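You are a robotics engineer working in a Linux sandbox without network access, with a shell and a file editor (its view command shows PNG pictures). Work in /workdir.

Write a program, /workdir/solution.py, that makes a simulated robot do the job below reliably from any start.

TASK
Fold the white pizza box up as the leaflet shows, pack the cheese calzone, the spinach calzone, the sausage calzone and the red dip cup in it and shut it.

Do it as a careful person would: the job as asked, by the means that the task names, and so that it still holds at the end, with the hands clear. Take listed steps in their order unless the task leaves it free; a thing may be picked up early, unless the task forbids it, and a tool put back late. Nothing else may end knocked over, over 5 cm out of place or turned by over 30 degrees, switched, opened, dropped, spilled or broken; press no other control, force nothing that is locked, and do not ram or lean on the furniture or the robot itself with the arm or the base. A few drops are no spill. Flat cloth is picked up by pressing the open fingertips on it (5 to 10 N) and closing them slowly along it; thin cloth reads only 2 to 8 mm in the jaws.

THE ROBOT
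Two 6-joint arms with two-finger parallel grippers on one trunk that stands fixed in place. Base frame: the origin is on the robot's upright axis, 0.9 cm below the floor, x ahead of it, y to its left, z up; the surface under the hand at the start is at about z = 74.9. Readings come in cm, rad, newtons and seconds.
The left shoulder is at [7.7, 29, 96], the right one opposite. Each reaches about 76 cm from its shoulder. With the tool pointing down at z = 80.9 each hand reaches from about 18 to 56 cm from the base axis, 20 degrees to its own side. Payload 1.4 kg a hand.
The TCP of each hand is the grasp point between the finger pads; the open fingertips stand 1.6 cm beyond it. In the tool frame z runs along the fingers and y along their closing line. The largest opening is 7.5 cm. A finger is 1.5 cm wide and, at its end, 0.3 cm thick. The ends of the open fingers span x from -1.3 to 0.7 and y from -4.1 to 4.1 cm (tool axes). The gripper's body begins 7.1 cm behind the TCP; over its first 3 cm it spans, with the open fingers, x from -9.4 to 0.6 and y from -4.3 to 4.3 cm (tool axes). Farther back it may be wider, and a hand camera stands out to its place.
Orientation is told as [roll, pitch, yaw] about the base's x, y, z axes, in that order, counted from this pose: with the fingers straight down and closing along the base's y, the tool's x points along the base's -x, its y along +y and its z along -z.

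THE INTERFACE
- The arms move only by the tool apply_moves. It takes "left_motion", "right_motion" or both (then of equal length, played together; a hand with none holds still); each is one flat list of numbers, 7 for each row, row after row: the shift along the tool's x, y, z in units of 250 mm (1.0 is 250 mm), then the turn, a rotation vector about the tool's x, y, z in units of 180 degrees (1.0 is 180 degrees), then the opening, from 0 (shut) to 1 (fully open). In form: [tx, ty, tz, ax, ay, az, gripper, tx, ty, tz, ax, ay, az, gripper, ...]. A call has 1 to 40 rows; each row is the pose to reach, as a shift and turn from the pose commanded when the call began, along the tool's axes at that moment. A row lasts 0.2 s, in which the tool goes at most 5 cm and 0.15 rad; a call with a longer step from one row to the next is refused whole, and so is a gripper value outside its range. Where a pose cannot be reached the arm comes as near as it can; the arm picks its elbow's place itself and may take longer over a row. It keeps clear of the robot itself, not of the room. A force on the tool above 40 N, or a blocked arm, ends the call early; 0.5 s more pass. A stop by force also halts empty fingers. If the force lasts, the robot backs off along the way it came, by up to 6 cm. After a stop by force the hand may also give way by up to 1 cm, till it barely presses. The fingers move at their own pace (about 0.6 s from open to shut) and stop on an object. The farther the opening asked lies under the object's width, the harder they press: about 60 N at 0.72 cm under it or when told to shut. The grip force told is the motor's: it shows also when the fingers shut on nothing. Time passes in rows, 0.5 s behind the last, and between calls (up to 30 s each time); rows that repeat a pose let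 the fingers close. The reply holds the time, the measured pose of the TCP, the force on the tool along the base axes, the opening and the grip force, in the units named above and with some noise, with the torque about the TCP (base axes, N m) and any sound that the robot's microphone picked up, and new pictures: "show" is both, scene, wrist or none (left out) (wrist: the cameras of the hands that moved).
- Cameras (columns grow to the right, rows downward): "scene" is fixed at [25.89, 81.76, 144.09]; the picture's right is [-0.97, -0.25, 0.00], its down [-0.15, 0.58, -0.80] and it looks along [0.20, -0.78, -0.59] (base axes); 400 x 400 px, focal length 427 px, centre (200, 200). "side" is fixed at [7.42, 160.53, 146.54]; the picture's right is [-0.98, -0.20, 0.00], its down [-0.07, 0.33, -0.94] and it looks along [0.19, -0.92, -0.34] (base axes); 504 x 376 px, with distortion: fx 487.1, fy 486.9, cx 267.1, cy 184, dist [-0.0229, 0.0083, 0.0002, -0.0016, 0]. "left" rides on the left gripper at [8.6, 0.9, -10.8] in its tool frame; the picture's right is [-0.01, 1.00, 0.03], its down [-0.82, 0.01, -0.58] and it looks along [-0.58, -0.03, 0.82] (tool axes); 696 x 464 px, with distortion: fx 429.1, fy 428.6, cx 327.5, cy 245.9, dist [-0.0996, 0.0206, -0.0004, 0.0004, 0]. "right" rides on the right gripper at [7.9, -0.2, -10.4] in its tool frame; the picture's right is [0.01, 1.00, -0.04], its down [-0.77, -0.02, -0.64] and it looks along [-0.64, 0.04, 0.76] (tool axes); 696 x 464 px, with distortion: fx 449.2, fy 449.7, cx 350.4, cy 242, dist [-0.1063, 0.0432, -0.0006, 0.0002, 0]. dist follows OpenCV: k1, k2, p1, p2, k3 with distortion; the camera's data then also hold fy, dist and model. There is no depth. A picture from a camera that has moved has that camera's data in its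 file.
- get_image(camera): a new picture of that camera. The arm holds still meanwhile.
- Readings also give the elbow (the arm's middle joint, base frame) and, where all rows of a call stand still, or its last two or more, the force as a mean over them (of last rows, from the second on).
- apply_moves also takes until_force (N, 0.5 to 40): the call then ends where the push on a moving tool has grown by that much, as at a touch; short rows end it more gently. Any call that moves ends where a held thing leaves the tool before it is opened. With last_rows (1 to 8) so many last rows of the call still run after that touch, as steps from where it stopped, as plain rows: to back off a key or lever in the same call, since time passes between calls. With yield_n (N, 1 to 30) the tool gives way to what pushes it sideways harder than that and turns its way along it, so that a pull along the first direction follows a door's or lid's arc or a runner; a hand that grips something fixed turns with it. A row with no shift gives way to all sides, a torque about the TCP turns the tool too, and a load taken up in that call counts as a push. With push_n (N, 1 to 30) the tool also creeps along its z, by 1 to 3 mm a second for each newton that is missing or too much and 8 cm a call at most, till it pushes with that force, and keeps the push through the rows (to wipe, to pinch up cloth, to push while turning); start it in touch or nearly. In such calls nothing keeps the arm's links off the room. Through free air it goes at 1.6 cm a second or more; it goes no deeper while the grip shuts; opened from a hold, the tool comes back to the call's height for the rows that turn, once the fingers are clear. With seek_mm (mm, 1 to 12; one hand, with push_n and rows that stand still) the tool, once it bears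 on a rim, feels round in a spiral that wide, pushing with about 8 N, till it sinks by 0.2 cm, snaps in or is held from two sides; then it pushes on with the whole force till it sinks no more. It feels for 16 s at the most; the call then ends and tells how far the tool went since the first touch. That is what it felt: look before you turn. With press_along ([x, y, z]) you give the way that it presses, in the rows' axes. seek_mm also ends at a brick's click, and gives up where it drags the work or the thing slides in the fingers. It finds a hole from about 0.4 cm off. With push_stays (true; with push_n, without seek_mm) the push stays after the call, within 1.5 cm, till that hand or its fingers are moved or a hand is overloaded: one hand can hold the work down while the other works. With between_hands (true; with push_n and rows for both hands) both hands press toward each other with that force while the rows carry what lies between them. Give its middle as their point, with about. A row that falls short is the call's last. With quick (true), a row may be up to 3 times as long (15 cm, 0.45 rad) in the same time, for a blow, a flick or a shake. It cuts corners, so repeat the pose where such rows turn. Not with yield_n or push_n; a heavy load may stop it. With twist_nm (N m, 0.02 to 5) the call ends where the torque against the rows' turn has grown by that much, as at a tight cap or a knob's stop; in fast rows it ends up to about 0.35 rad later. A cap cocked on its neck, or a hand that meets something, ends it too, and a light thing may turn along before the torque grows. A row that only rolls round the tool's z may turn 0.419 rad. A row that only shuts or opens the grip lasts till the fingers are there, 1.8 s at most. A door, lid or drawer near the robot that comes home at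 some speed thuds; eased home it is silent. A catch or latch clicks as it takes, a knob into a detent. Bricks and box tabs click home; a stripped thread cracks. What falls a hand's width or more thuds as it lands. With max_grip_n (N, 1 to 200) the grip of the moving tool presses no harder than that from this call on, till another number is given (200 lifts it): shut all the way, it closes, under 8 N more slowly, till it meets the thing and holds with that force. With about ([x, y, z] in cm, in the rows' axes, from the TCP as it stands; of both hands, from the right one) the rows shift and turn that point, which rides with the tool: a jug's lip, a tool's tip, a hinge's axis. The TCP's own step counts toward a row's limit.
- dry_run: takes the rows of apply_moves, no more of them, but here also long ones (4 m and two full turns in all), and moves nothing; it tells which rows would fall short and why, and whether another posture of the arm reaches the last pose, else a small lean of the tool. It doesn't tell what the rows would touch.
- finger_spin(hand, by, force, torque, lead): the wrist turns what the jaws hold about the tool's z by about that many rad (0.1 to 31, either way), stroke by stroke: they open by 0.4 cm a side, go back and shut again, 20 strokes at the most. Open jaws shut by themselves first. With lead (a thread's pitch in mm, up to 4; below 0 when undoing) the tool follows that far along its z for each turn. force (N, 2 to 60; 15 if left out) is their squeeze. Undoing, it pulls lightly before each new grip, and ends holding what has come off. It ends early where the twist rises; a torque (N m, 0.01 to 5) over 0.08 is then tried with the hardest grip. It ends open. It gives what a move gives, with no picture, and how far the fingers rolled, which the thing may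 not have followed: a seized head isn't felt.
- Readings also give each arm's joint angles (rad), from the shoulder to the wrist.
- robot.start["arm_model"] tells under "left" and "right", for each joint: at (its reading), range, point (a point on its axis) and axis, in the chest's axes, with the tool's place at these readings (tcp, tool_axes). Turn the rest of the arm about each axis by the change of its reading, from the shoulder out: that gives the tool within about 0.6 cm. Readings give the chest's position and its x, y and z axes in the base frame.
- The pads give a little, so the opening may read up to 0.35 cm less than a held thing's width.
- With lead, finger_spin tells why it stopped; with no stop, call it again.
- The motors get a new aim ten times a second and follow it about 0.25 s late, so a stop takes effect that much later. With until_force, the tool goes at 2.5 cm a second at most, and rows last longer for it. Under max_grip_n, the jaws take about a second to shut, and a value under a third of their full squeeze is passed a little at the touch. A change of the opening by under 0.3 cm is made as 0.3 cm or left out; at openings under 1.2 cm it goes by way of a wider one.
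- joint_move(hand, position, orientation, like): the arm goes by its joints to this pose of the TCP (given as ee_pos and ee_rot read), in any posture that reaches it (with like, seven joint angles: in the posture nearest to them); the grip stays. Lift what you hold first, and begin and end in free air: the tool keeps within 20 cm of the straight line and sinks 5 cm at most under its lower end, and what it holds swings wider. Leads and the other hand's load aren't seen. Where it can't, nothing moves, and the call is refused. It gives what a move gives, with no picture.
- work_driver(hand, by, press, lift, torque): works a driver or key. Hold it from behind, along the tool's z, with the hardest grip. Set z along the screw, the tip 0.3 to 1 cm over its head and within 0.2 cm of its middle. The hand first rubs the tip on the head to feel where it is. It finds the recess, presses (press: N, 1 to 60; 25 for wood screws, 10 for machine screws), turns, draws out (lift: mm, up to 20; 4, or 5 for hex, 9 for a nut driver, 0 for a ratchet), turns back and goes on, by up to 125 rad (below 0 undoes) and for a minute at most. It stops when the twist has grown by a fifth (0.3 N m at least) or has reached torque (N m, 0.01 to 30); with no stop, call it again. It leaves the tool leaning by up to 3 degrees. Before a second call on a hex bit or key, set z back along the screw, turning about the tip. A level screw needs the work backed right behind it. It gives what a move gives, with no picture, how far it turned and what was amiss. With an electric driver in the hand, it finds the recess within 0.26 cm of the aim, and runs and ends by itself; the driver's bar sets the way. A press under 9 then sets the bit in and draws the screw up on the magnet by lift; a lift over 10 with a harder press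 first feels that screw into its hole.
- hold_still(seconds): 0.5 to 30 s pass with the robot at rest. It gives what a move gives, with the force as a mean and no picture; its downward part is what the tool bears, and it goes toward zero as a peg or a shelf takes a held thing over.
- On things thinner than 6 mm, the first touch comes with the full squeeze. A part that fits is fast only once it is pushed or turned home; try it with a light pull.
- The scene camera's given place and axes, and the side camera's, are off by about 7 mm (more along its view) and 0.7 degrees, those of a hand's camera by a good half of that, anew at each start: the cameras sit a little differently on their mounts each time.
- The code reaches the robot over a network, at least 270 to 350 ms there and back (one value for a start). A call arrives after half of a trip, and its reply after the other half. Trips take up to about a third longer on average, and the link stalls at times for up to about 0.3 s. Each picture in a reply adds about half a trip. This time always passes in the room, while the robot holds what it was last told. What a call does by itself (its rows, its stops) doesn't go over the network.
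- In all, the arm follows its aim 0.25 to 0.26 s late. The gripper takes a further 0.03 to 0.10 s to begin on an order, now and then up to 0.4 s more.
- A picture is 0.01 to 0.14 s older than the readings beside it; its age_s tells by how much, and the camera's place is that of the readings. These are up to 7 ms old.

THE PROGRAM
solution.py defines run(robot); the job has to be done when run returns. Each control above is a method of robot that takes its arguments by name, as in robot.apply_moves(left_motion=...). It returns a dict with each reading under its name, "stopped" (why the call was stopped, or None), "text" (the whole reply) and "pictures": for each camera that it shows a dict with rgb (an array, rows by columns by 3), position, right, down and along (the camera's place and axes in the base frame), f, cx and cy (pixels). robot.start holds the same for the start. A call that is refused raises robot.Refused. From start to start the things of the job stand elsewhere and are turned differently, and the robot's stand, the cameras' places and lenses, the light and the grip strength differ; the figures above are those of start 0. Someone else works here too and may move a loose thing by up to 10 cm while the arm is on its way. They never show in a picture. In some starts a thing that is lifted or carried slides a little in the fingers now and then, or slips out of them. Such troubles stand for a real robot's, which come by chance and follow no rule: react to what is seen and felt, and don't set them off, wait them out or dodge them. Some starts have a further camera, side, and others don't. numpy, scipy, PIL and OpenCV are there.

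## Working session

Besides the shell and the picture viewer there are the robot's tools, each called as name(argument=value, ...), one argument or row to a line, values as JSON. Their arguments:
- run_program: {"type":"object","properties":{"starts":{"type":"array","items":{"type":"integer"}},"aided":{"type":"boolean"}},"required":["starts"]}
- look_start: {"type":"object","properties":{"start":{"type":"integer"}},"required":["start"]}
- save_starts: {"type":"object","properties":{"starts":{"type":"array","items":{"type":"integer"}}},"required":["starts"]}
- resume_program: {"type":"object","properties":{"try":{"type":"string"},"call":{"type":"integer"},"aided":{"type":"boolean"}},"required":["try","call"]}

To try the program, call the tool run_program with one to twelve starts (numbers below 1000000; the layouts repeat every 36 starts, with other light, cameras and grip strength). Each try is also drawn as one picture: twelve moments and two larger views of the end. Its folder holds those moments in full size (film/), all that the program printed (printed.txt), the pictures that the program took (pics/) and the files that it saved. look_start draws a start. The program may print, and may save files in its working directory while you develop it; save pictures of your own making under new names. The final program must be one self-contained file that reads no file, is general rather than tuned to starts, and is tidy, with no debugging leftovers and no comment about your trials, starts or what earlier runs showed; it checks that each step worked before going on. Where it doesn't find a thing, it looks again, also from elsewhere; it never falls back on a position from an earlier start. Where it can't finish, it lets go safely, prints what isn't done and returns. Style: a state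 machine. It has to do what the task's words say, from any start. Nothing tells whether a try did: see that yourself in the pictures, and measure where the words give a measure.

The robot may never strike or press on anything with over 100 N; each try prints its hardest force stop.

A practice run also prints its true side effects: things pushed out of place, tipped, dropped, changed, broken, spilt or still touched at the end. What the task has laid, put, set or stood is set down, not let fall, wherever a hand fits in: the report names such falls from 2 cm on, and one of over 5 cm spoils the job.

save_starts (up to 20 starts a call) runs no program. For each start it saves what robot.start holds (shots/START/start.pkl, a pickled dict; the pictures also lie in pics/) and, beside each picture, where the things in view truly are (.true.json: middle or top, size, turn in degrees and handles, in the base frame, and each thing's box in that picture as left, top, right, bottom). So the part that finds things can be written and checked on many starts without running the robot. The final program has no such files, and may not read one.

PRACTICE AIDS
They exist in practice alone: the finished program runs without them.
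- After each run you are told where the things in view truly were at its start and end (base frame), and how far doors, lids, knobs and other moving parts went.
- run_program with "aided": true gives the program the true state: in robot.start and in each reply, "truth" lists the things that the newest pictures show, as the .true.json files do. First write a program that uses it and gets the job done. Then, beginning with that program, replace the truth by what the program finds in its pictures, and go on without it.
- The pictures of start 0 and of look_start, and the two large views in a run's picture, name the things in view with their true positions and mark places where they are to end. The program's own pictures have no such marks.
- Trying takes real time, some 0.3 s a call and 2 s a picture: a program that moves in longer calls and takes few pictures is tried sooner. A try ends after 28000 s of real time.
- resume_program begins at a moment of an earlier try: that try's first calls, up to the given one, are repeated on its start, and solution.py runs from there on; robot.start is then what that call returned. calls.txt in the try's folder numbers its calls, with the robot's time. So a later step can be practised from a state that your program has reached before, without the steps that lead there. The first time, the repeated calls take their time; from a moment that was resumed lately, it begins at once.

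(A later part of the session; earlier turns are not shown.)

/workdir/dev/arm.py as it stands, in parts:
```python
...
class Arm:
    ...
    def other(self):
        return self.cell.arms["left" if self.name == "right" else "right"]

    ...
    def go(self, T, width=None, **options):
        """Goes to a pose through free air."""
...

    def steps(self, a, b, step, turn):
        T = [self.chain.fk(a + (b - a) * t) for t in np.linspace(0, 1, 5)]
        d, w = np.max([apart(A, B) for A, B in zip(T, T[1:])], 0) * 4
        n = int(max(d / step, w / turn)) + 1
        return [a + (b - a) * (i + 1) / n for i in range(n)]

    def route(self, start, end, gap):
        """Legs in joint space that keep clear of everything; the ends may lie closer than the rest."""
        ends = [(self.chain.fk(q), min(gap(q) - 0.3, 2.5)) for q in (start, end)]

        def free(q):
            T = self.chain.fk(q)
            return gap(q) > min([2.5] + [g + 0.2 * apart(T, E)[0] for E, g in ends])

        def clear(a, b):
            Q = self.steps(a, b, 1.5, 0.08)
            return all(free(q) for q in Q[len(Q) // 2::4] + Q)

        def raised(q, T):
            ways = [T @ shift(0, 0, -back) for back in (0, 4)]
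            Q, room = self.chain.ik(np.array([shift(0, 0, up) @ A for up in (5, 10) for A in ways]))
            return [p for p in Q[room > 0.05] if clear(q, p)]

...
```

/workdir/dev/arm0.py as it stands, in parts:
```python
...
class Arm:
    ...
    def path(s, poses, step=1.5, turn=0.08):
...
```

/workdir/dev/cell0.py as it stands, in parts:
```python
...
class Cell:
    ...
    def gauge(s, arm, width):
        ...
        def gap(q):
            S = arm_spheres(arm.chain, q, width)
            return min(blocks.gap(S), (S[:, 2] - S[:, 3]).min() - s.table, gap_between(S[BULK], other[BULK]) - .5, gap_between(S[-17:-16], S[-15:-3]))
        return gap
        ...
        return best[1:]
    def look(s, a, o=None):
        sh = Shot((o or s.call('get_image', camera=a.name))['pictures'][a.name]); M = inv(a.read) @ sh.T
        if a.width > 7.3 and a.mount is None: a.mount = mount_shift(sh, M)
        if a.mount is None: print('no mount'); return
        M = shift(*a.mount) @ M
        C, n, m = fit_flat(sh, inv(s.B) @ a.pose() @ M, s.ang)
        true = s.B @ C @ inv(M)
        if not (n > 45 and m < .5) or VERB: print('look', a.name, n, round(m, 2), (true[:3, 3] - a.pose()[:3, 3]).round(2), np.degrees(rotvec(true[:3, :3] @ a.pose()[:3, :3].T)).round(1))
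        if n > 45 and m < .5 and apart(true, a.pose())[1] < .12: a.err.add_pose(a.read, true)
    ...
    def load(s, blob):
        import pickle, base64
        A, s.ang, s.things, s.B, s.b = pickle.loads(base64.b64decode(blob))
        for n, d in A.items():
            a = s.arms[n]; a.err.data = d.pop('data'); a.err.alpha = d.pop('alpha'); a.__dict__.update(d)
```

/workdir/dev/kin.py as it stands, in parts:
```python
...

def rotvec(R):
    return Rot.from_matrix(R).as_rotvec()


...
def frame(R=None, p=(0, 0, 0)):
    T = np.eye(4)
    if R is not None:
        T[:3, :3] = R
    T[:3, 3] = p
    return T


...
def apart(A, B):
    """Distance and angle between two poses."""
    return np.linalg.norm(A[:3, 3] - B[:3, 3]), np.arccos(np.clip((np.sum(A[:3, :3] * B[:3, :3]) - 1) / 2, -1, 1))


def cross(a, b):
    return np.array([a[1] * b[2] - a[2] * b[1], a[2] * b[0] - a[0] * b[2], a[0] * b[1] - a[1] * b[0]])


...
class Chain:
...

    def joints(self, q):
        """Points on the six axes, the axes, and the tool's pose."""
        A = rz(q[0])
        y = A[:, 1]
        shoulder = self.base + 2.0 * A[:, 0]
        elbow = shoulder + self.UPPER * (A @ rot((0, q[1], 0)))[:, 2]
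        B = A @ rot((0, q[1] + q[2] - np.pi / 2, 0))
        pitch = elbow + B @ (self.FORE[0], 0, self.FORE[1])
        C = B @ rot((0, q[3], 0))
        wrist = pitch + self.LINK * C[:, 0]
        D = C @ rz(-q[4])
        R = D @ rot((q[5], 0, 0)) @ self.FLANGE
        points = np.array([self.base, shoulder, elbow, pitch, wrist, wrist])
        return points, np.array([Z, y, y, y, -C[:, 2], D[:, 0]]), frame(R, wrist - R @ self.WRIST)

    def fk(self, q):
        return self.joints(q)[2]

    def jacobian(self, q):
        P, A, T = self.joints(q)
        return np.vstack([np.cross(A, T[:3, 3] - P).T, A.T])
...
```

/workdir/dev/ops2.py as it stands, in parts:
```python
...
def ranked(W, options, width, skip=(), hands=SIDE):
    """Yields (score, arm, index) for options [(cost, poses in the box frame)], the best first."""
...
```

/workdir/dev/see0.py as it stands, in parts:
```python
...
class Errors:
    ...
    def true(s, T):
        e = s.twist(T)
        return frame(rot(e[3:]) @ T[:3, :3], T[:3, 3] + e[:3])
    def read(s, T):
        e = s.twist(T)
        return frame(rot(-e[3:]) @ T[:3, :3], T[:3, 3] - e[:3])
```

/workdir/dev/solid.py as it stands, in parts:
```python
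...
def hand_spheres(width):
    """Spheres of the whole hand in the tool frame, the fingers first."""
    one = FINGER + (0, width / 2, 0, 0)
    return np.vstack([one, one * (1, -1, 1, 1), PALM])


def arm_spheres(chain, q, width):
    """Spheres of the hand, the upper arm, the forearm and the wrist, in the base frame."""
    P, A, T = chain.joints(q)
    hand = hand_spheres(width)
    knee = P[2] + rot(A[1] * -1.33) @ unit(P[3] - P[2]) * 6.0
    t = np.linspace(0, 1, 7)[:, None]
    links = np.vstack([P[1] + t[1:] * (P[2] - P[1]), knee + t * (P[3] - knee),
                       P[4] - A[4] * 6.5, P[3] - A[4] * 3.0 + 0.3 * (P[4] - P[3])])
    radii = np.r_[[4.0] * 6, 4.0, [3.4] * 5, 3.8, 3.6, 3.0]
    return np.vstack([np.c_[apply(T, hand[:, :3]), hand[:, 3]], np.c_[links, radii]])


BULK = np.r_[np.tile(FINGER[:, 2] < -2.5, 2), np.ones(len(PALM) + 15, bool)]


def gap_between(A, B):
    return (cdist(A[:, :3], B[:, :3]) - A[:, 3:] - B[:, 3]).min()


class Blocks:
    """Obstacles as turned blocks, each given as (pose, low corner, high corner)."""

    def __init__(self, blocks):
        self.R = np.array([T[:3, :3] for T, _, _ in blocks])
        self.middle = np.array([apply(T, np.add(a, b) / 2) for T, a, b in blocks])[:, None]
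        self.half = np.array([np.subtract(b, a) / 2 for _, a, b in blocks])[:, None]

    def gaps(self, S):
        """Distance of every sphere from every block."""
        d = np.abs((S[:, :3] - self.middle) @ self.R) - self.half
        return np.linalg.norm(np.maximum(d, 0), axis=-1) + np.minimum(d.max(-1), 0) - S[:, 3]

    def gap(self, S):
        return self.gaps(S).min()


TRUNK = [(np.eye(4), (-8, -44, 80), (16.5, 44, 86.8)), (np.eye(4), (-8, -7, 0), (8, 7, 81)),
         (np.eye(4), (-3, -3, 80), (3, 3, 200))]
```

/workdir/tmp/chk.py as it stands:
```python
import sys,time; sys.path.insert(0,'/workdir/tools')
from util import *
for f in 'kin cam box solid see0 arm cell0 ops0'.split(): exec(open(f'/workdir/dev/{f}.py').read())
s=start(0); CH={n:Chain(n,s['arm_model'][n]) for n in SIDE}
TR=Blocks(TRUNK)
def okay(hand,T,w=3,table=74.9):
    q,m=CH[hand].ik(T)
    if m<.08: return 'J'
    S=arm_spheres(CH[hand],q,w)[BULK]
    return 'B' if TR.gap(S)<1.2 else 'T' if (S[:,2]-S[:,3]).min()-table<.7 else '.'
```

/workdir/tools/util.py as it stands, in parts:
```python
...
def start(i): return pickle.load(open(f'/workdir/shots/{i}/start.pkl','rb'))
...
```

```bash
cd /workdir && cat dev/ops2.py dev/e9.py tools/mock.py
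```

```text
def upright(fore, flip):
    """Tool orientation in a crease's frame: closing across the crease, leaning along it."""
    return aim((0, 0, 0), (0, np.tan(fore * DEG), -1), (0, flip, 0))[:3, :3]


def corner(R, y=0.0):
    return np.array([.55 if R[2, 0] < 0 else -.35, y, 1.45])


def placed(R, place, y=0.0):
    return frame(R, place - R @ corner(R, y))


STANCES = [(t, rot(rz(a * DEG) @ Y * t * DEG) @ rz(s * DEG) @ DOWN)
           for t in (0, 15, 30, 42) for a in range(0, 360, 45 if t else 360) for s in range(0, 360, 45)]
SHUT = hand_spheres(0)[:2 * len(FINGER)]


def overhang(R, way):
    """How far the shut fingers stand out in this level direction beyond their tip."""
    P = SHUT[:, :3] @ R.T
    up, ahead = P[:, 2] - P[:, 2].min(), P @ way + SHUT[:, 3]
    return ahead[up < 3].max() - ahead[up < .4].max()


def touching(T, block, away, S=SHUT):
    """The tool pose moved away until its fingers just touch the block."""
    s = np.arange(-.5, 7, .05); P = apply(T, S[:, :3])
    gaps = Blocks([block]).gaps(np.c_[(P + s[:, None, None] * away).reshape(-1, 3), np.tile(S[:, 3], len(s))]).reshape(len(s), -1).min(1)
    hit = np.nonzero(gaps < 0)[0]
    return shift(*away * (s[hit[-1]] if len(hit) else 0)) @ T


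def family(name):
    return [n for n in PANELS if n == name or PANELS[n][0] and PANELS[n][0] in family_(name)]


def family_(name):
    out = [name]
    for n, p in PANELS.items():
        if p[0] in out: out.append(n)
    return out


def ranked(W, options, width, skip=(), hands=SIDE):
    """Yields (score, arm, index) for options [(cost, poses in the box frame)], the best first."""
    P = W.B @ np.array([o[1] for o in options]); cost = np.array([o[0] for o in options]); heap = []
    blocks = Blocks(W.fixed() + [b for n, b in box_blocks(W.B, W.ang).items() if n not in skip])
    for h in hands:
        Q, room = W.arms[h].chain.ik(P); room = np.where(np.abs(np.diff(Q, axis=1)).max((1, 2), initial=0) < 2, room.min(1), -1)
        heap += [(cost[i] - min(room[i] / .35, 1), h, i, False, Q[i]) for i in np.nonzero(room > .06)[0]]
    heapq.heapify(heap)
    while heap and heap[0][0] < 0:
        v, h, i, done, Q = heapq.heappop(heap)
        if done: yield -v, W.arms[h], i, Q; continue
        S = np.vstack([arm_spheres(W.arms[h].chain, q, width)[BULK] for q in Q])
        heapq.heappush(heap, (max(v, cost[i] - min((blocks.gap(S) - 1) / 2, ((S[:, 2] - S[:, 3]).min() - W.table - .4) / 1.2)), h, i, True, Q))


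def pair(W, options, width, skip, spots, hands=SIDE):
    """Best worker option together with a stance for the other hand on one of the spots."""
    holds = [(t * .005, [placed(R, np.r_[p, z]) for z in (CARD / 2, 6)]) for p in spots for t, R in STANCES]
    lists = {}; best = (0,); count = {h: 0 for h in SIDE}
    for v, A, i, Q in ranked(W, options, width, skip, hands):
        if v <= best[0]: break
        count[A.name] += 1
        if count[A.name] > 25: continue
        Hd = A.other
        if Hd.name not in lists: lists[Hd.name] = [(u, j, np.vstack([arm_spheres(Hd.chain, q, 0)[BULK] for q in q2[:1]])) for u, _, j, q2 in itertools.islice(ranked(W, holds, 0, (), [Hd.name]), 250)]
        S = np.vstack([arm_spheres(A.chain, q, width)[BULK] for q in Q])
        for u, j, s in lists[Hd.name]:
            if u <= best[0]: break
            t = min(u, v, (gap_between(s, S) - 2) / 3)
            if t > best[0]: best = (t, A, i, holds[j][1][0])
    if not best[0]: raise Fault('no pair')
    return best


def away(W, A):
    if A.q[0] * SIDE[A.name] < 0.2: W.park(A)


def press(A, T, F, w=0):
    A.go(shift(0, 0, 3) @ T, w); A.line([shift(0, 0, 1) @ T, T, shift(0, 0, -.4) @ T], step=.8)
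    A.accept(); A.send(A.aims([A.goal] * 3, (0, 0, -F)))


def lift_off(A, up=5):
    A.accept(); A.line([A.pose()] * 2 + [shift(0, 0, up) @ A.pose()])


def drag(W, goal):
    G = inv(W.B) @ goal; opts = []
    for p, s in itertools.product(((0, 0), (0, 8), (0, 16), (5, 5), (0, -6)), range(0, 360, 45)):
        T = placed(rz(s * DEG) @ DOWN, np.r_[p, CARD / 2]); opts.append((0, [shift(0, 0, 4) @ T, T, G @ T]))
    v, A, i, _ = next(ranked(W, opts, 7.5)); away(W, A.other); T = opts[i][1][1]
    press(A, W.B @ T, 10, 7.5); A.line(goal @ inv(W.B) @ A.pose(), step=1, turn=.05, push=(0, 0, -10))
    for _ in range(2):
        A.line(goal @ inv(W.B) @ W.B @ inv(W.B) @ W.B @ A.chain.fk(A.goal) if 0 else goal @ inv(W.B) @ A.err.true(A.chain.fk(A.goal)), step=1, turn=.05, push=(0, 0, -10))
    lift_off(A); W.say('dragged')


def middle(name):
    """Where the middle of a panel lies along its crease."""
    o = PANELS[name][3]; y = apply(inv(crease(name)), np.c_[o, np.zeros(len(o))])[:, 1]
    return (y.min() + y.max()) / 2 + (1.5 * np.sign(y.sum()) if 'wing' in name else 0)


def pinch(W, name, F=13, roll=46, lean=4.5, hands=SIDE):
    C = crease(name, W.ang); D = depth_of(name) - (.28 if name == 'inner' else 0); inside = 1.3; w = D + inside + .8
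    def pose(fore, flip, u, w, x, t, z=CARD / 2):
        U = upright(fore, flip); R = rot((0, -t * DEG, 0)) @ U; spot = corner(R, -np.sign(U[0, 1]) * (w / 2 + .1))
        return frame(R, (x, u + middle(name), z) - R @ spot), spot
    keys = list(itertools.product(range(-40, 41, 10), (1, -1), (0,) if name == 'inner' else (0, -3, 3), (roll, roll - 10)))
    opts = [(abs(k[0]) * .005 + (roll - k[3]) * .03, [C @ pose(*k[:3], w, -inside, -lean, 6)[0]] + [C @ pose(*k[:3], D, 0, t)[0] for t in (-lean, k[3] / 2, k[3])]) for k in keys]
    try: v, A, i, _ = next(ranked(W, opts, 6, family_(name), hands))
    except StopIteration: raise Fault('no pinch')
    k, roll = keys[i][:3], keys[i][3]; away(W, A.other)
    ang = lambda: W.ang[name] + (W.ang['rim'] if name == 'inner' else 0); out = []
    def st():
        sp = pose(*k, A.width, 0, 0)[1]; i = apply(inv(W.B @ C) @ A.pose(), sp)
        out.append(f'[a{ang():.0f} w{A.width:.2f} g{A.squeeze:.0f} f{A.force[2]:.0f} i{i[0]:.1f},{i[2]:.1f}]')
    W.look(A, A.go(W.B @ C @ pose(*k, 7.5, -4, -lean, 6)[0], 7.5, show='wrist')); H = W.B @ C
    T, spot = pose(*k, w, -inside, -lean)
    A.line(H @ shift(0, 0, 2.5) @ T, width=w); A.settle(); W.look(A); H = W.B @ C
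    A.line([H @ shift(0, 0, 1) @ T, H @ T, H @ shift(0, 0, -.4) @ T], step=.8)
    A.accept(); A.send(A.aims([A.goal] * 3, (0, 0, -F), spot * [1, -.1, 1]))
    A.accept(); A.send(A.aims([A.goal] * 2, (0, 0, -F), spot * [1, .6, 1]))
    A.jaws(D - .3, 1); st(); A.accept()
    spot = pose(*k, A.width, 0, 0)[1]; T0 = A.pose(); c = apply(T0, spot); ts = np.linspace(0, roll, 15)[1:]
    try: A.line([hinge(c, -H[:3, 1], t * DEG) @ T0 for t in ts], push=(0, 0, -F), spot=spot, width=[D - .3 - .32 * (t > 5) for t in ts]); st()
    except Fault as e: out.append(str(e)[:70])
    A.accept(); A.line([shift(0, 0, 1.2) @ A.pose()] * 2, width=7.5); A.line(shift(0, 0, 5) @ A.pose())
    print(f'[{W.robot.n}] pinch', name, A.name[0], keys[i], round(v, 1), *out, 'rest', ang())
    return ang() > 9


def contact(R, name, angles, u, depth=1.7, S=SHUT, y=0.0):
    """Pose of the tool (box frame) whose fingers touch the panel's outer face, and the way that it pushes."""
    P = crease(name, angles) @ bent(angles[name]); D = depth_of(name) - (.28 if name == 'inner' else 0)
    place, out = apply(P, (D - depth, u, 0)), -P[:3, 2]; push = -out
    if 'ear' not in name and out[2] < 0:
        place[2] = max(.5, apply(P, (D, u, 0))[2] - depth); out = unit(out * (1, 1, 0))
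    return touching(placed(R, place, y), box_blocks(np.eye(4), angles)[name], out, S), push, P[:3, 0]


def sweep(W, name, top, hold=5, hands=SIDE, Fh=13):
    ear = 'ear' in name; a0 = W.ang[name]; at = lambda a: {**W.ang, name: a}
    C = crease(name, W.ang)
    if ear: us = [middle(name) - 1.0 * np.sign(middle(name))]
    else: us = [middle(name) + d for d in (0, -4, 4)]
    first = C[:3, 2] if ear else -C[:3, 0]; last = (C @ bent(top))[:3, 2]
    keys = [(t, R, u) for t, R in STANCES for u in us if ear and overhang(R, last) < .5 and overhang(R, first) < 1.7 or not ear and overhang(R, first) < .6]
    tips = {u: [apply(C @ bent(a), (depth_of(name) - (1.7 if a > 60 or ear else -1.5), u, -.5)) + (0, 0, z) for a, z in ((a0, 6), (a0, 0), (90, 0), (top, 0), (70, 6))] for u in us}
    opts = [(t * .004 + .25 * max(0, overhang(R, last if ear else first)), [placed(R, p) for p in tips[u]]) for t, R, u in keys]
    on = [(x, y) for x in (-6, 0, 6) for y in ((20, 26, 32) if PANELS[name][0] == 'lid' else (-6, 0, 6))]
    on = [p for p in on if (abs(apply(inv(C), np.r_[p, 0])[0]) > 9 if not ear else np.hypot(*(p - C[:2, 3])) > 10)]
    v, A, i, Th = pair(W, opts, 0, family_(name), on, hands); t, R, u = keys[i]
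    away(W, A); press(A.other, W.B @ Th, Fh); b0 = W.B.copy(); B = W.B
    T, _, _ = contact(R, name, at(a0), u); T = B @ shift(*-first * 1.3) @ T
    A.go(shift(0, 0, 6) @ T, 0); A.line(T, step=1); A.settle(.2); out = []
    def along(a, b, load=1):
        aims = []
        for x in np.linspace(a, b, int(abs(b - a) / 6) + 2)[1:]:
            T, push, radial = contact(R, name, at(x), u)
            F = push * load * max(0, x - max(a0, .55 * a)) * (.005 if ear else .025) - radial * (0 if ear else load * np.interp(x, (45, 80), (3, 0)))
            aims += A.aims(A.chain.ik(A.err.read(B @ T)[None])[0], B[:3, :3] @ F)
        A.send(aims[:0] + A.join(aims) if 0 else aims)
        out.append(f'{b:.0f}:{W.ang[name]:.0f}({apart(A.pose(), B @ T)[0]:.1f})')
    along(a0 - 1, 50); along(50, 90); along(90, top); A.settle(.15, keep=True); out.append(f'peak {W.ang[name]} par {W.ang[PANELS[name][0]]}')
    W.call('hold_still', seconds=hold); back = top * .5 - 5
    along(top, back, 0); A.line(shift(0, 0, 6) @ A.pose(), show='wrist'); lift_off(A.other, 7)
    print(f'[{W.robot.n}] sweep', name, A.name[0], t, round(v, 1), *out, 'rest', W.ang[name], W.ang[PANELS[name][0]], 'moved', np.round(apart(b0, W.B), 2))
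def calibrate(W):
    for A in (W.L, W.R):
        away(W, A.other)
        for h, spins in ((15, (0, 180)), (12, (90, 270)), (13, (45, 135, 225, 315))):
            opts = [(t * .01, [placed(rot(Y * -t * DEG) @ rz(s * DEG) @ DOWN, np.array([0, y, h]))]) for t in (0, 15) for s in spins for y in ((-8, -4) if A is W.L else (8, 14))]
            W.look(A, A.go(W.B @ opts[next(ranked(W, opts, 7.5, (), [A.name]))[2]][1][0], 7.5, show='wrist'))


def main(robot):
    W = Cell(robot)
    W.things['leaflet']=(frame(rz(.15),[78,8,75]),(-12,-22,0),(12,22,27))
    calibrate(W)
    drag(W, frame(rz(180 * DEG), [39, 6, W.B[2, 3]]))
    for name in ('side+', 'side-'):
        for _ in range(3):
            if pinch(W, name) or MOCK: break
        if MOCK: W.ang[name] = 20
        sweep(W, name, 145)
        if MOCK: W.ang[name] = 80
    W.dump()
    for name in ('front ear+', 'front ear-', 'back ear+', 'back ear-'):
        sweep(W, name, 148)
        if MOCK: W.ang[name] = 85
    W.dump()
MOCK = False
"""Kinematic stand-in for smoke tests: python3 tools/mock.py START"""
import sys; sys.path.insert(0,'/workdir/tools')
from util import *
import os
os.chdir('/workdir/tmp')
G={}; exec(compile(open('/workdir/solution.py').read(),'solution.py','exec'),G)
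frame,rot,inv,pose_of,rpy_of=[G[k] for k in 'frame rot inv pose_of rpy_of'.split()]
G['MOCK']=True
def _truth(s,o,f=G['Cell'].truth):
    if s.B is None: f(s,o)
G['Cell'].truth=_truth; G['Cell'].look=lambda *a:None
_a=G['Arm'].aims; G['Arm'].aims=lambda s,Q,push=(0,0,0),spot=None:_a(s,Q)
_d=G.get('drag')
def _drag(W,goal): B=W.B; W.B=B; G['away'](W,W.L); G['away'](W,W.R); W.B=goal
if _d: G['drag']=_drag
class Mock:
    class Refused(Exception): pass
    def __init__(s,i):
        s.start=start(i); s.start['truth']=list(truth(i).values()); s.T={h:pose_of(s.start[h+'_ee_pos'],s.start[h+'_ee_rot']) for h in('left','right')}; s.w={h:7.5 for h in s.T}
        s.M={}
        for h in s.T:
            p=s.start['pictures'][h]; s.M[h]=inv(s.T[h])@frame(np.array([p['right'],p['down'],p['along']]).T,p['position'])
        s.ch={h:G['Chain'](h,s.start['arm_model'][h]) for h in s.T}; s.q={h:s.ch[h].ik(s.T[h])[0] for h in s.T}; s.cmd=dict(s.T); s.t=0
    def reply(s,cams=()):
        o=dict(stopped=None,text='',truth=s.start['truth'],pictures={},clock=s.t)
        for h,T in s.T.items():
            o.update({h+'_ee_pos':T[:3,3].tolist(),h+'_ee_rot':rpy_of(T).tolist(),h+'_grip_width':s.w[h],h+'_gripper_force':10.,h+'_contact_force':[0,0,0]})
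        for c in cams:
            p=dict(s.start['pictures'][c])
            if c in s.T: C=s.T[c]@s.M[c]; p.update(position=C[:3,3],right=C[:3,0],down=C[:3,1],along=C[:3,2])
            o['pictures'][c]=p
        return o
    def apply_moves(s,show='none',**kw):
        hs=[h for h in s.T if h+'_motion' in kw]
        for h in hs:
            R=np.array(kw[h+'_motion']).reshape(-1,7); assert len(R)<=40 and 0<=R[:,6].min() and R[:,6].max()<=1, R[:,6]; last=np.eye(4)
            for r in R:
                D=frame(rot(r[3:6]*np.pi),r[:3]*25); d,a=G['apart'](D,last); last=D
                if d>5.001 or a>.1501: raise s.Refused('step')
                q=s.ch[h].ik(s.cmd[h]@D)[0]; dead=G['Arm'].DEAD; s.q[h]=np.clip(s.q[h],q-dead,q+dead)
            s.cmd[h]=s.cmd[h]@D; s.T[h]=s.ch[h].fk(s.q[h]); s.w[h]=R[-1,6]*7.5
        s.t+=len(R)*.2+.9
        return s.reply(hs*(show in('wrist','both'))+['scene']*(show in('scene','both')))
    def get_image(s,camera): return s.reply([camera])
    def hold_still(s,seconds): return s.reply()
if __name__=='__main__':
    for i in sys.argv[1:]: G['run'](Mock(int(i)))
```

View /workdir/start0/pics/000_scene.png

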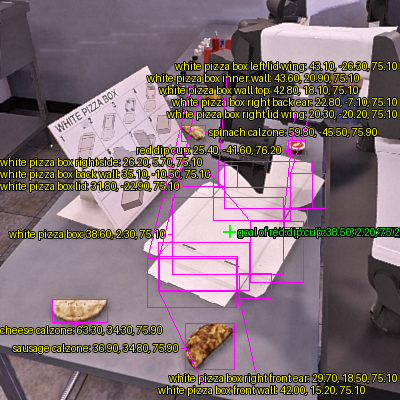

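```bash
cd /workdir && cat tools/util.py tools/mont.py lp tmp/f.py; ls runs | tail -5; ls runs/029* ; ls shots/17 shots/17/pics; python3 - <<'E'
import json
for t in json.load(open('/workdir/shots/17/pics/000_scene.true.json')): print(t)
E
```

```text
import json,glob,pickle,numpy as np,cv2
np.set_printoptions(precision=3,suppress=True,linewidth=200)
def truth(i):
    T={}
    for f in glob.glob(f'/workdir/shots/{i}/pics/*.true.json'):
        for t in json.load(open(f))['things']: T[t['name']]=t
    return T
def start(i): return pickle.load(open(f'/workdir/shots/{i}/start.pkl','rb'))
def loadpic(f):
    c=json.load(open(f[:-4]+'.json'))
    for k in ('position','right','down','along','dist'):
        if k in c: c[k]=np.array(c[k],float)
    c['rgb']=cv2.imread(f)[:,:,::-1].copy()
    return c
def proj(c,P):
    P=np.asarray(P,float)-c['position']
    z=P@c['along']; x=P@c['right']/z; y=P@c['down']/z
    if 'dist' in c:
        k1,k2,p1,p2,k3=c['dist']; r=x*x+y*y; s=1+k1*r+k2*r*r+k3*r**3
        x,y=x*s+2*p1*x*y+p2*(r+2*x*x),y*s+p1*(r+2*y*y)+2*p2*x*y
    return np.stack([c['f']*x+c['cx'],c.get('fy',c['f'])*y+c['cy']],-1)
def Rz(a): return np.array([[np.cos(a),-np.sin(a),0],[np.sin(a),np.cos(a),0],[0,0,1]])
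def rect(c,centre,yaw,s=20,xr=(-20,20),yr=(-26,45)):
    X,Y=np.meshgrid(np.arange(xr[0],xr[1],1/s),np.arange(yr[0],yr[1],1/s),indexing='ij')
    P=np.stack([X,Y,0*X],-1)@Rz(yaw).T+centre
    uv=proj(c,P).astype(np.float32)
    return cv2.remap(c['rgb'][:,:,::-1].copy(),uv[...,0]-0.5,uv[...,1]-0.5,cv2.INTER_CUBIC)
def loadlog(d):
    L=pickle.load(open(d+'/log.pkl','rb'))
    for e in L:
        for p in e['out']['pictures'].values():
            p['rgb']=cv2.imdecode(p.pop('png'),1)[:,:,::-1].copy()
    return L
def lastrun(k=1):
    return sorted(glob.glob('/workdir/runs/*'),key=lambda s:int(s.split('/')[-1].split('_')[0]))[-k]
import sys, cv2, numpy as np
def mont(files, out, cols, scale=1.0, labels=None):
    ims=[cv2.imread(f) if isinstance(f,str) else f for f in files]
    ims=[cv2.resize(i,None,fx=scale,fy=scale,interpolation=cv2.INTER_AREA if scale<1 else cv2.INTER_CUBIC) for i in ims]
    h=max(i.shape[0] for i in ims); w=max(i.shape[1] for i in ims)
    rows=(len(ims)+cols-1)//cols
    M=np.zeros((rows*h,cols*w,3),np.uint8)
    for k,i in enumerate(ims):
        r,c=divmod(k,cols)
        M[r*h:r*h+i.shape[0],c*w:c*w+i.shape[1]]=i
        t=labels[k] if labels else (files[k][-28:] if isinstance(files[k],str) else '')
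        cv2.putText(M,t,(c*w+3,r*h+13),cv2.FONT_HERSHEY_SIMPLEX,0.45,(0,0,0),3)
        cv2.putText(M,t,(c*w+3,r*h+13),cv2.FONT_HERSHEY_SIMPLEX,0.45,(0,255,255),1)
    cv2.imwrite(out,M)
if __name__=='__main__':
    mont(sys.argv[4:],sys.argv[1],int(sys.argv[2]),float(sys.argv[3]))
#!/bin/bash
d=$(ls -d /workdir/runs/* | sort | tail -${1:-1} | head -1); echo $d; cut -c1-${2:-170} $d/printed.txt
exec(open('/workdir/tmp/chk.py').read())
d,a,b=sys.argv[1],int(sys.argv[2]),int(sys.argv[3]); h=sys.argv[4] if len(sys.argv)>4 else 'left'; names=sys.argv[5:] or ['side+']
L=pickle.load(open(sorted(glob.glob(f'runs/{d}*'))[0]+'/log.pkl','rb'))
class W: ang={}; B=None; things={}
for e in L[:b]:
    o=e['out']; Cell.truth(W,o)
    if e['n']>=a and h+'_ee_pos' in o:
        T=inv(W.B)@pose_of(o[h+'_ee_pos'],o[h+'_ee_rot']); m=e['kw'].get(h+'_motion',[0])
        print(e['n'],len(m)//7,o['clock'],'tip',apply(T,TIP).round(1),'z',T[:3,2].round(2),'F',(W.B[:3,:3].T@o[h+'_contact_force']).round(0),'w',round(m[-1]*7.5,2),o[h+'_grip_width'],'g',o[h+'_gripper_force'],[W.ang.get(n) for n in names],W.b['centre'],W.b['tilt'],(o['stopped'] or '')[:40])
025_start17
026_start17
027_start17
028_start17
029_start17
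calls.txt
film
film.png
log.pkl
pics
printed.txt
solution.py
state113.pkl
shots/17:
pics
start.pkl

shots/17/pics:
000_left.json
000_left.png
000_left.true.json
000_right.json
000_right.png
000_right.true.json
000_scene.json
000_scene.png
000_scene.true.json
000_side.json
000_side.png
000_side.true.json
time_s
things
```

```bash
cd /workdir && python3 - <<'E'
s=open('dev/e9.py').read()
s=s.replace("""            W.look(A, A.go(W.B @ opts[next(ranked(W, opts, 7.5, (), [A.name]))[2]][1][0], 7.5, show='wrist'))""",
"""            for _, _, i, _ in itertools.islice(ranked(W, opts, 7.5, (), [A.name]), 1):
                W.look(A, A.go(W.B @ opts[i][1][0], 7.5, show='wrist'))""")
s=s.replace("for y in ((-8, -4) if A is W.L else (8, 14))]","for y in ((-8, -4) if A is W.L else (8, 14, 20))]")
open('dev/e9.py','w').write(s)
E
./mk kin cam box solid see0 arm cell0 ops2 e9; time python3 tools/mock.py 17
```

```text
[17] pinch side+ l (0, -1, -3, 36) 0.5 [a0 w5.02 g10 f0 i-0.1,-0.4] [a0 w4.70 g10 f0 i0.0,-0.3] rest 0.0
[30] sweep side+ l 0 0.0 50:20(0.0) 90:20(0.0) 145:20(0.0) peak 20 par 0.0 68:20(0.0) rest 20 0.0 moved [0. 0.]
[40] pinch side- l (-20, 1, 3, 46) 0.3 [a0 w5.02 g10 f0 i-0.1,-0.4] [a0 w4.70 g10 f0 i0.1,-0.1] rest 0.0
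  File "solution.py", line 950, in run
    main(r)
  File "solution.py", line 912, in main
    sweep(W, name, 145)
  File "solution.py", line 876, in sweep
    v, A, i, Th = pair(W, opts, 0, family_(name), on, hands); t, R, u = keys[i]
  File "solution.py", line 793, in pair
    if not best[0]: raise Fault('no pair')
Fault: no pair
calls 40 cpu 1.2
real	0m1.670s
user	0m1.724s
sys	0m0.068s
```

```bash
cd /workdir && python3 - <<'E'
s=open('dev/kin.py').read()
s=s.replace('''def rotvec(R):''','''def spin(axis, angles):
    """Rotation matrices about one unit axis."""
    x, y, z = axis
    k = np.array([[0, -z, y], [z, 0, -x], [-y, x, 0]])
    a = np.asarray(angles)[..., None, None]
    return np.eye(3) + np.sin(a) * k + (1 - np.cos(a)) * (k @ k)


def rotvec(R):''')
a=s.index("    def joints(self, q):"); b=s.index("    def fk(self, q):")
s=s[:a]+'''    def joints(self, q):
        """Points on the six axes, the axes, and the tool's pose, for joint angles (.., 6)."""
        q = np.moveaxis(q, -1, 0)
        A = spin(Z, q[0])
        y = A[..., 1]
        shoulder = self.base + 2.0 * A[..., 0]
        elbow = shoulder + self.UPPER * (A @ spin(Y, q[1]))[..., 2]
        B = A @ spin(Y, q[1] + q[2] - np.pi / 2)
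        pitch = elbow + B @ (self.FORE[0], 0, self.FORE[1])
        C = B @ spin(Y, q[3])
        wrist = pitch + self.LINK * C[..., 0]
        D = C @ spin(Z, -q[4])
        T = np.zeros(q.shape[1:] + (4, 4))
        T[..., :3, :3] = D @ spin(X, q[5]) @ self.FLANGE
        T[..., :3, 3] = wrist - T[..., :3, :3] @ self.WRIST
        T[..., 3, 3] = 1
        points = np.stack([self.base + 0 * y, shoulder, elbow, pitch, wrist, wrist], -2)
        return points, np.stack([A[..., 2], y, y, y, -C[..., 2], D[..., 0]], -2), T

'''+s[b:]
open('dev/kin.py','w').write(s)
s=open('dev/solid.py').read()
a=s.index("def arm_spheres("); b=s.index("BULK =")
s=s[:a]+'''def arm_spheres(chain, q, width):
    """Spheres (.., n, 4) of the hand, the upper arm, the forearm and the wrist, in the base frame."""
    P, A, T = chain.joints(q)
    shoulder, elbow, pitch, wrist = (P[..., k:k + 1, :] for k in range(1, 5))
    across, up = A[..., 1:2, :], -A[..., 4:5, :]
    hand = hand_spheres(width)
    knee = elbow + 0.057 * (pitch - elbow) - 0.231 * np.cross(across, pitch - elbow)
    t = np.linspace(0, 1, 7)[:, None]
    centres = np.concatenate([hand[:, :3] @ np.swapaxes(T[..., :3, :3], -1, -2) + T[..., None, :3, 3],
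                              shoulder + t[1:] * (elbow - shoulder), knee + t * (pitch - knee),
                              wrist + 6.5 * up, pitch + 3.0 * up + 0.3 * (wrist - pitch)], -2)
    radii = np.r_[hand[:, 3], [4.0] * 7, [3.4] * 5, 3.8, 3.6, 3.0]
    return np.concatenate([centres, radii[:, None] + 0 * centres[..., :1]], -1)


'''+s[b:]
a=s.index("def gap_between("); b=s.index("class Blocks")
s=s[:a]+'''def gap_between(A, B):
    """Least distance of the spheres A (.., n, 4) from the spheres B (m, 4)."""
    d = (cdist(A[..., :3].reshape(-1, 3), B[:, :3]) - B[:, 3]).min(1)
    return (d.reshape(A.shape[:-1]) - A[..., 3]).min(-1)


'''+s[b:]
a=s.index("    def gaps(self, S):"); b=s.index("TRUNK =")
s=s[:a]+'''    def gap(self, S):
        """Least distance of the spheres (.., n, 4) from the blocks."""
        P, least = S[..., :3].reshape(-1, 3), np.inf
        for R, middle, half in zip(self.R, self.middle, self.half):
            d = np.abs((P - middle) @ R) - half
            out = np.maximum(d, 0)
            deep = np.minimum(np.maximum(np.maximum(d[:, 0], d[:, 1]), d[:, 2]), 0)
            least = np.minimum(least, np.sqrt(np.einsum("ij,ij->i", out, out)) + deep)
        return (least.reshape(S.shape[:-1]) - S[..., 3]).min(-1)


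'''+s[b:]
s=s.replace("for T, a, b in blocks])[:, None]","for T, a, b in blocks])").replace("for _, a, b in blocks])[:, None]","for _, a, b in blocks])")
open('dev/solid.py','w').write(s)

s=open('dev/arm.py').read()
a=s.index("    def steps(self"); b=s.index("        def raised(q, T):")
s=s[:a]+'''    def steps(self, a, b, step, turn):
        T = self.chain.fk(np.linspace(a, b, 5))
        d, w = np.max([apart(A, B) for A, B in zip(T, T[1:])], 0) * 4
        return np.linspace(a, b, int(max(d / step, w / turn)) + 2)[1:]

    def route(self, start, end, gap):
        """Legs in joint space that keep clear of everything; the ends may lie closer than the rest."""
        ends = [(self.chain.fk(q), min(gap(q) - 0.3, 2.5)) for q in (start, end)]

        def clear(a, b):
            Q = self.steps(a, b, 1.5, 0.08)
            P = self.chain.fk(Q)[:, :3, 3]
            need = np.min([g + 0.2 * np.linalg.norm(P - T[:3, 3], axis=1) for T, g in ends], 0)
            return (gap(Q) > np.minimum(need, 2.5)).all()

'''+s[b:]
open('dev/arm.py','w').write(s)
s=open('dev/cell0.py').read()
a=s.index("            return min(blocks.gap(S), (S[:, 2]"); b=s.index("    def look(s, a")
s=s[:a]+'''            own = np.linalg.norm(S[..., -17:-16, :3] - S[..., -15:-3, :3], axis=-1) - S[..., -15:-3, 3] - 2
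            return np.min([blocks.gap(S), (S[..., 2] - S[..., 3]).min(-1) - s.table, gap_between(S[..., BULK, :], other[BULK]) - .5, own.min(-1)], 0)
        return gap
'''+s[b:]
open('dev/cell0.py','w').write(s)
E
python3 - <<'E'
import sys; sys.path.insert(0,'/workdir/tools')
from util import *
G={}
for f in 'kin box solid'.split(): exec(open(f'/workdir/dev/{f}.py').read(),G)
O={}; src=open('/workdir/runs/029_start17/solution.py').read(); exec(src,O)
s=start(17)
for h in('left','right'):
    c=G['Chain'](h,s['arm_model'][h]); o=O['Chain'](h,s['arm_model'][h]); print(c.low,c.high)
    Q=np.random.default_rng(0).uniform(c.low,c.high,(5,6))
    print(np.abs(G['arm_spheres'](c,Q,3)-[O['arm_spheres'](o,q,3) for q in Q]).max(), G['BULK'].sum(), len(G['BULK']))
E
```

```text
[-3.019 -1.536  0.035 -1.536 -1.536 -2.059] [2.583 2.059 3.054 1.536 1.536 2.059]
0.006867664625872294 71 119
[-2.583 -1.536  0.035 -1.536 -1.536 -2.059] [3.019 2.059 3.054 1.536 1.536 2.059]
0.006867664625872294 71 119
```

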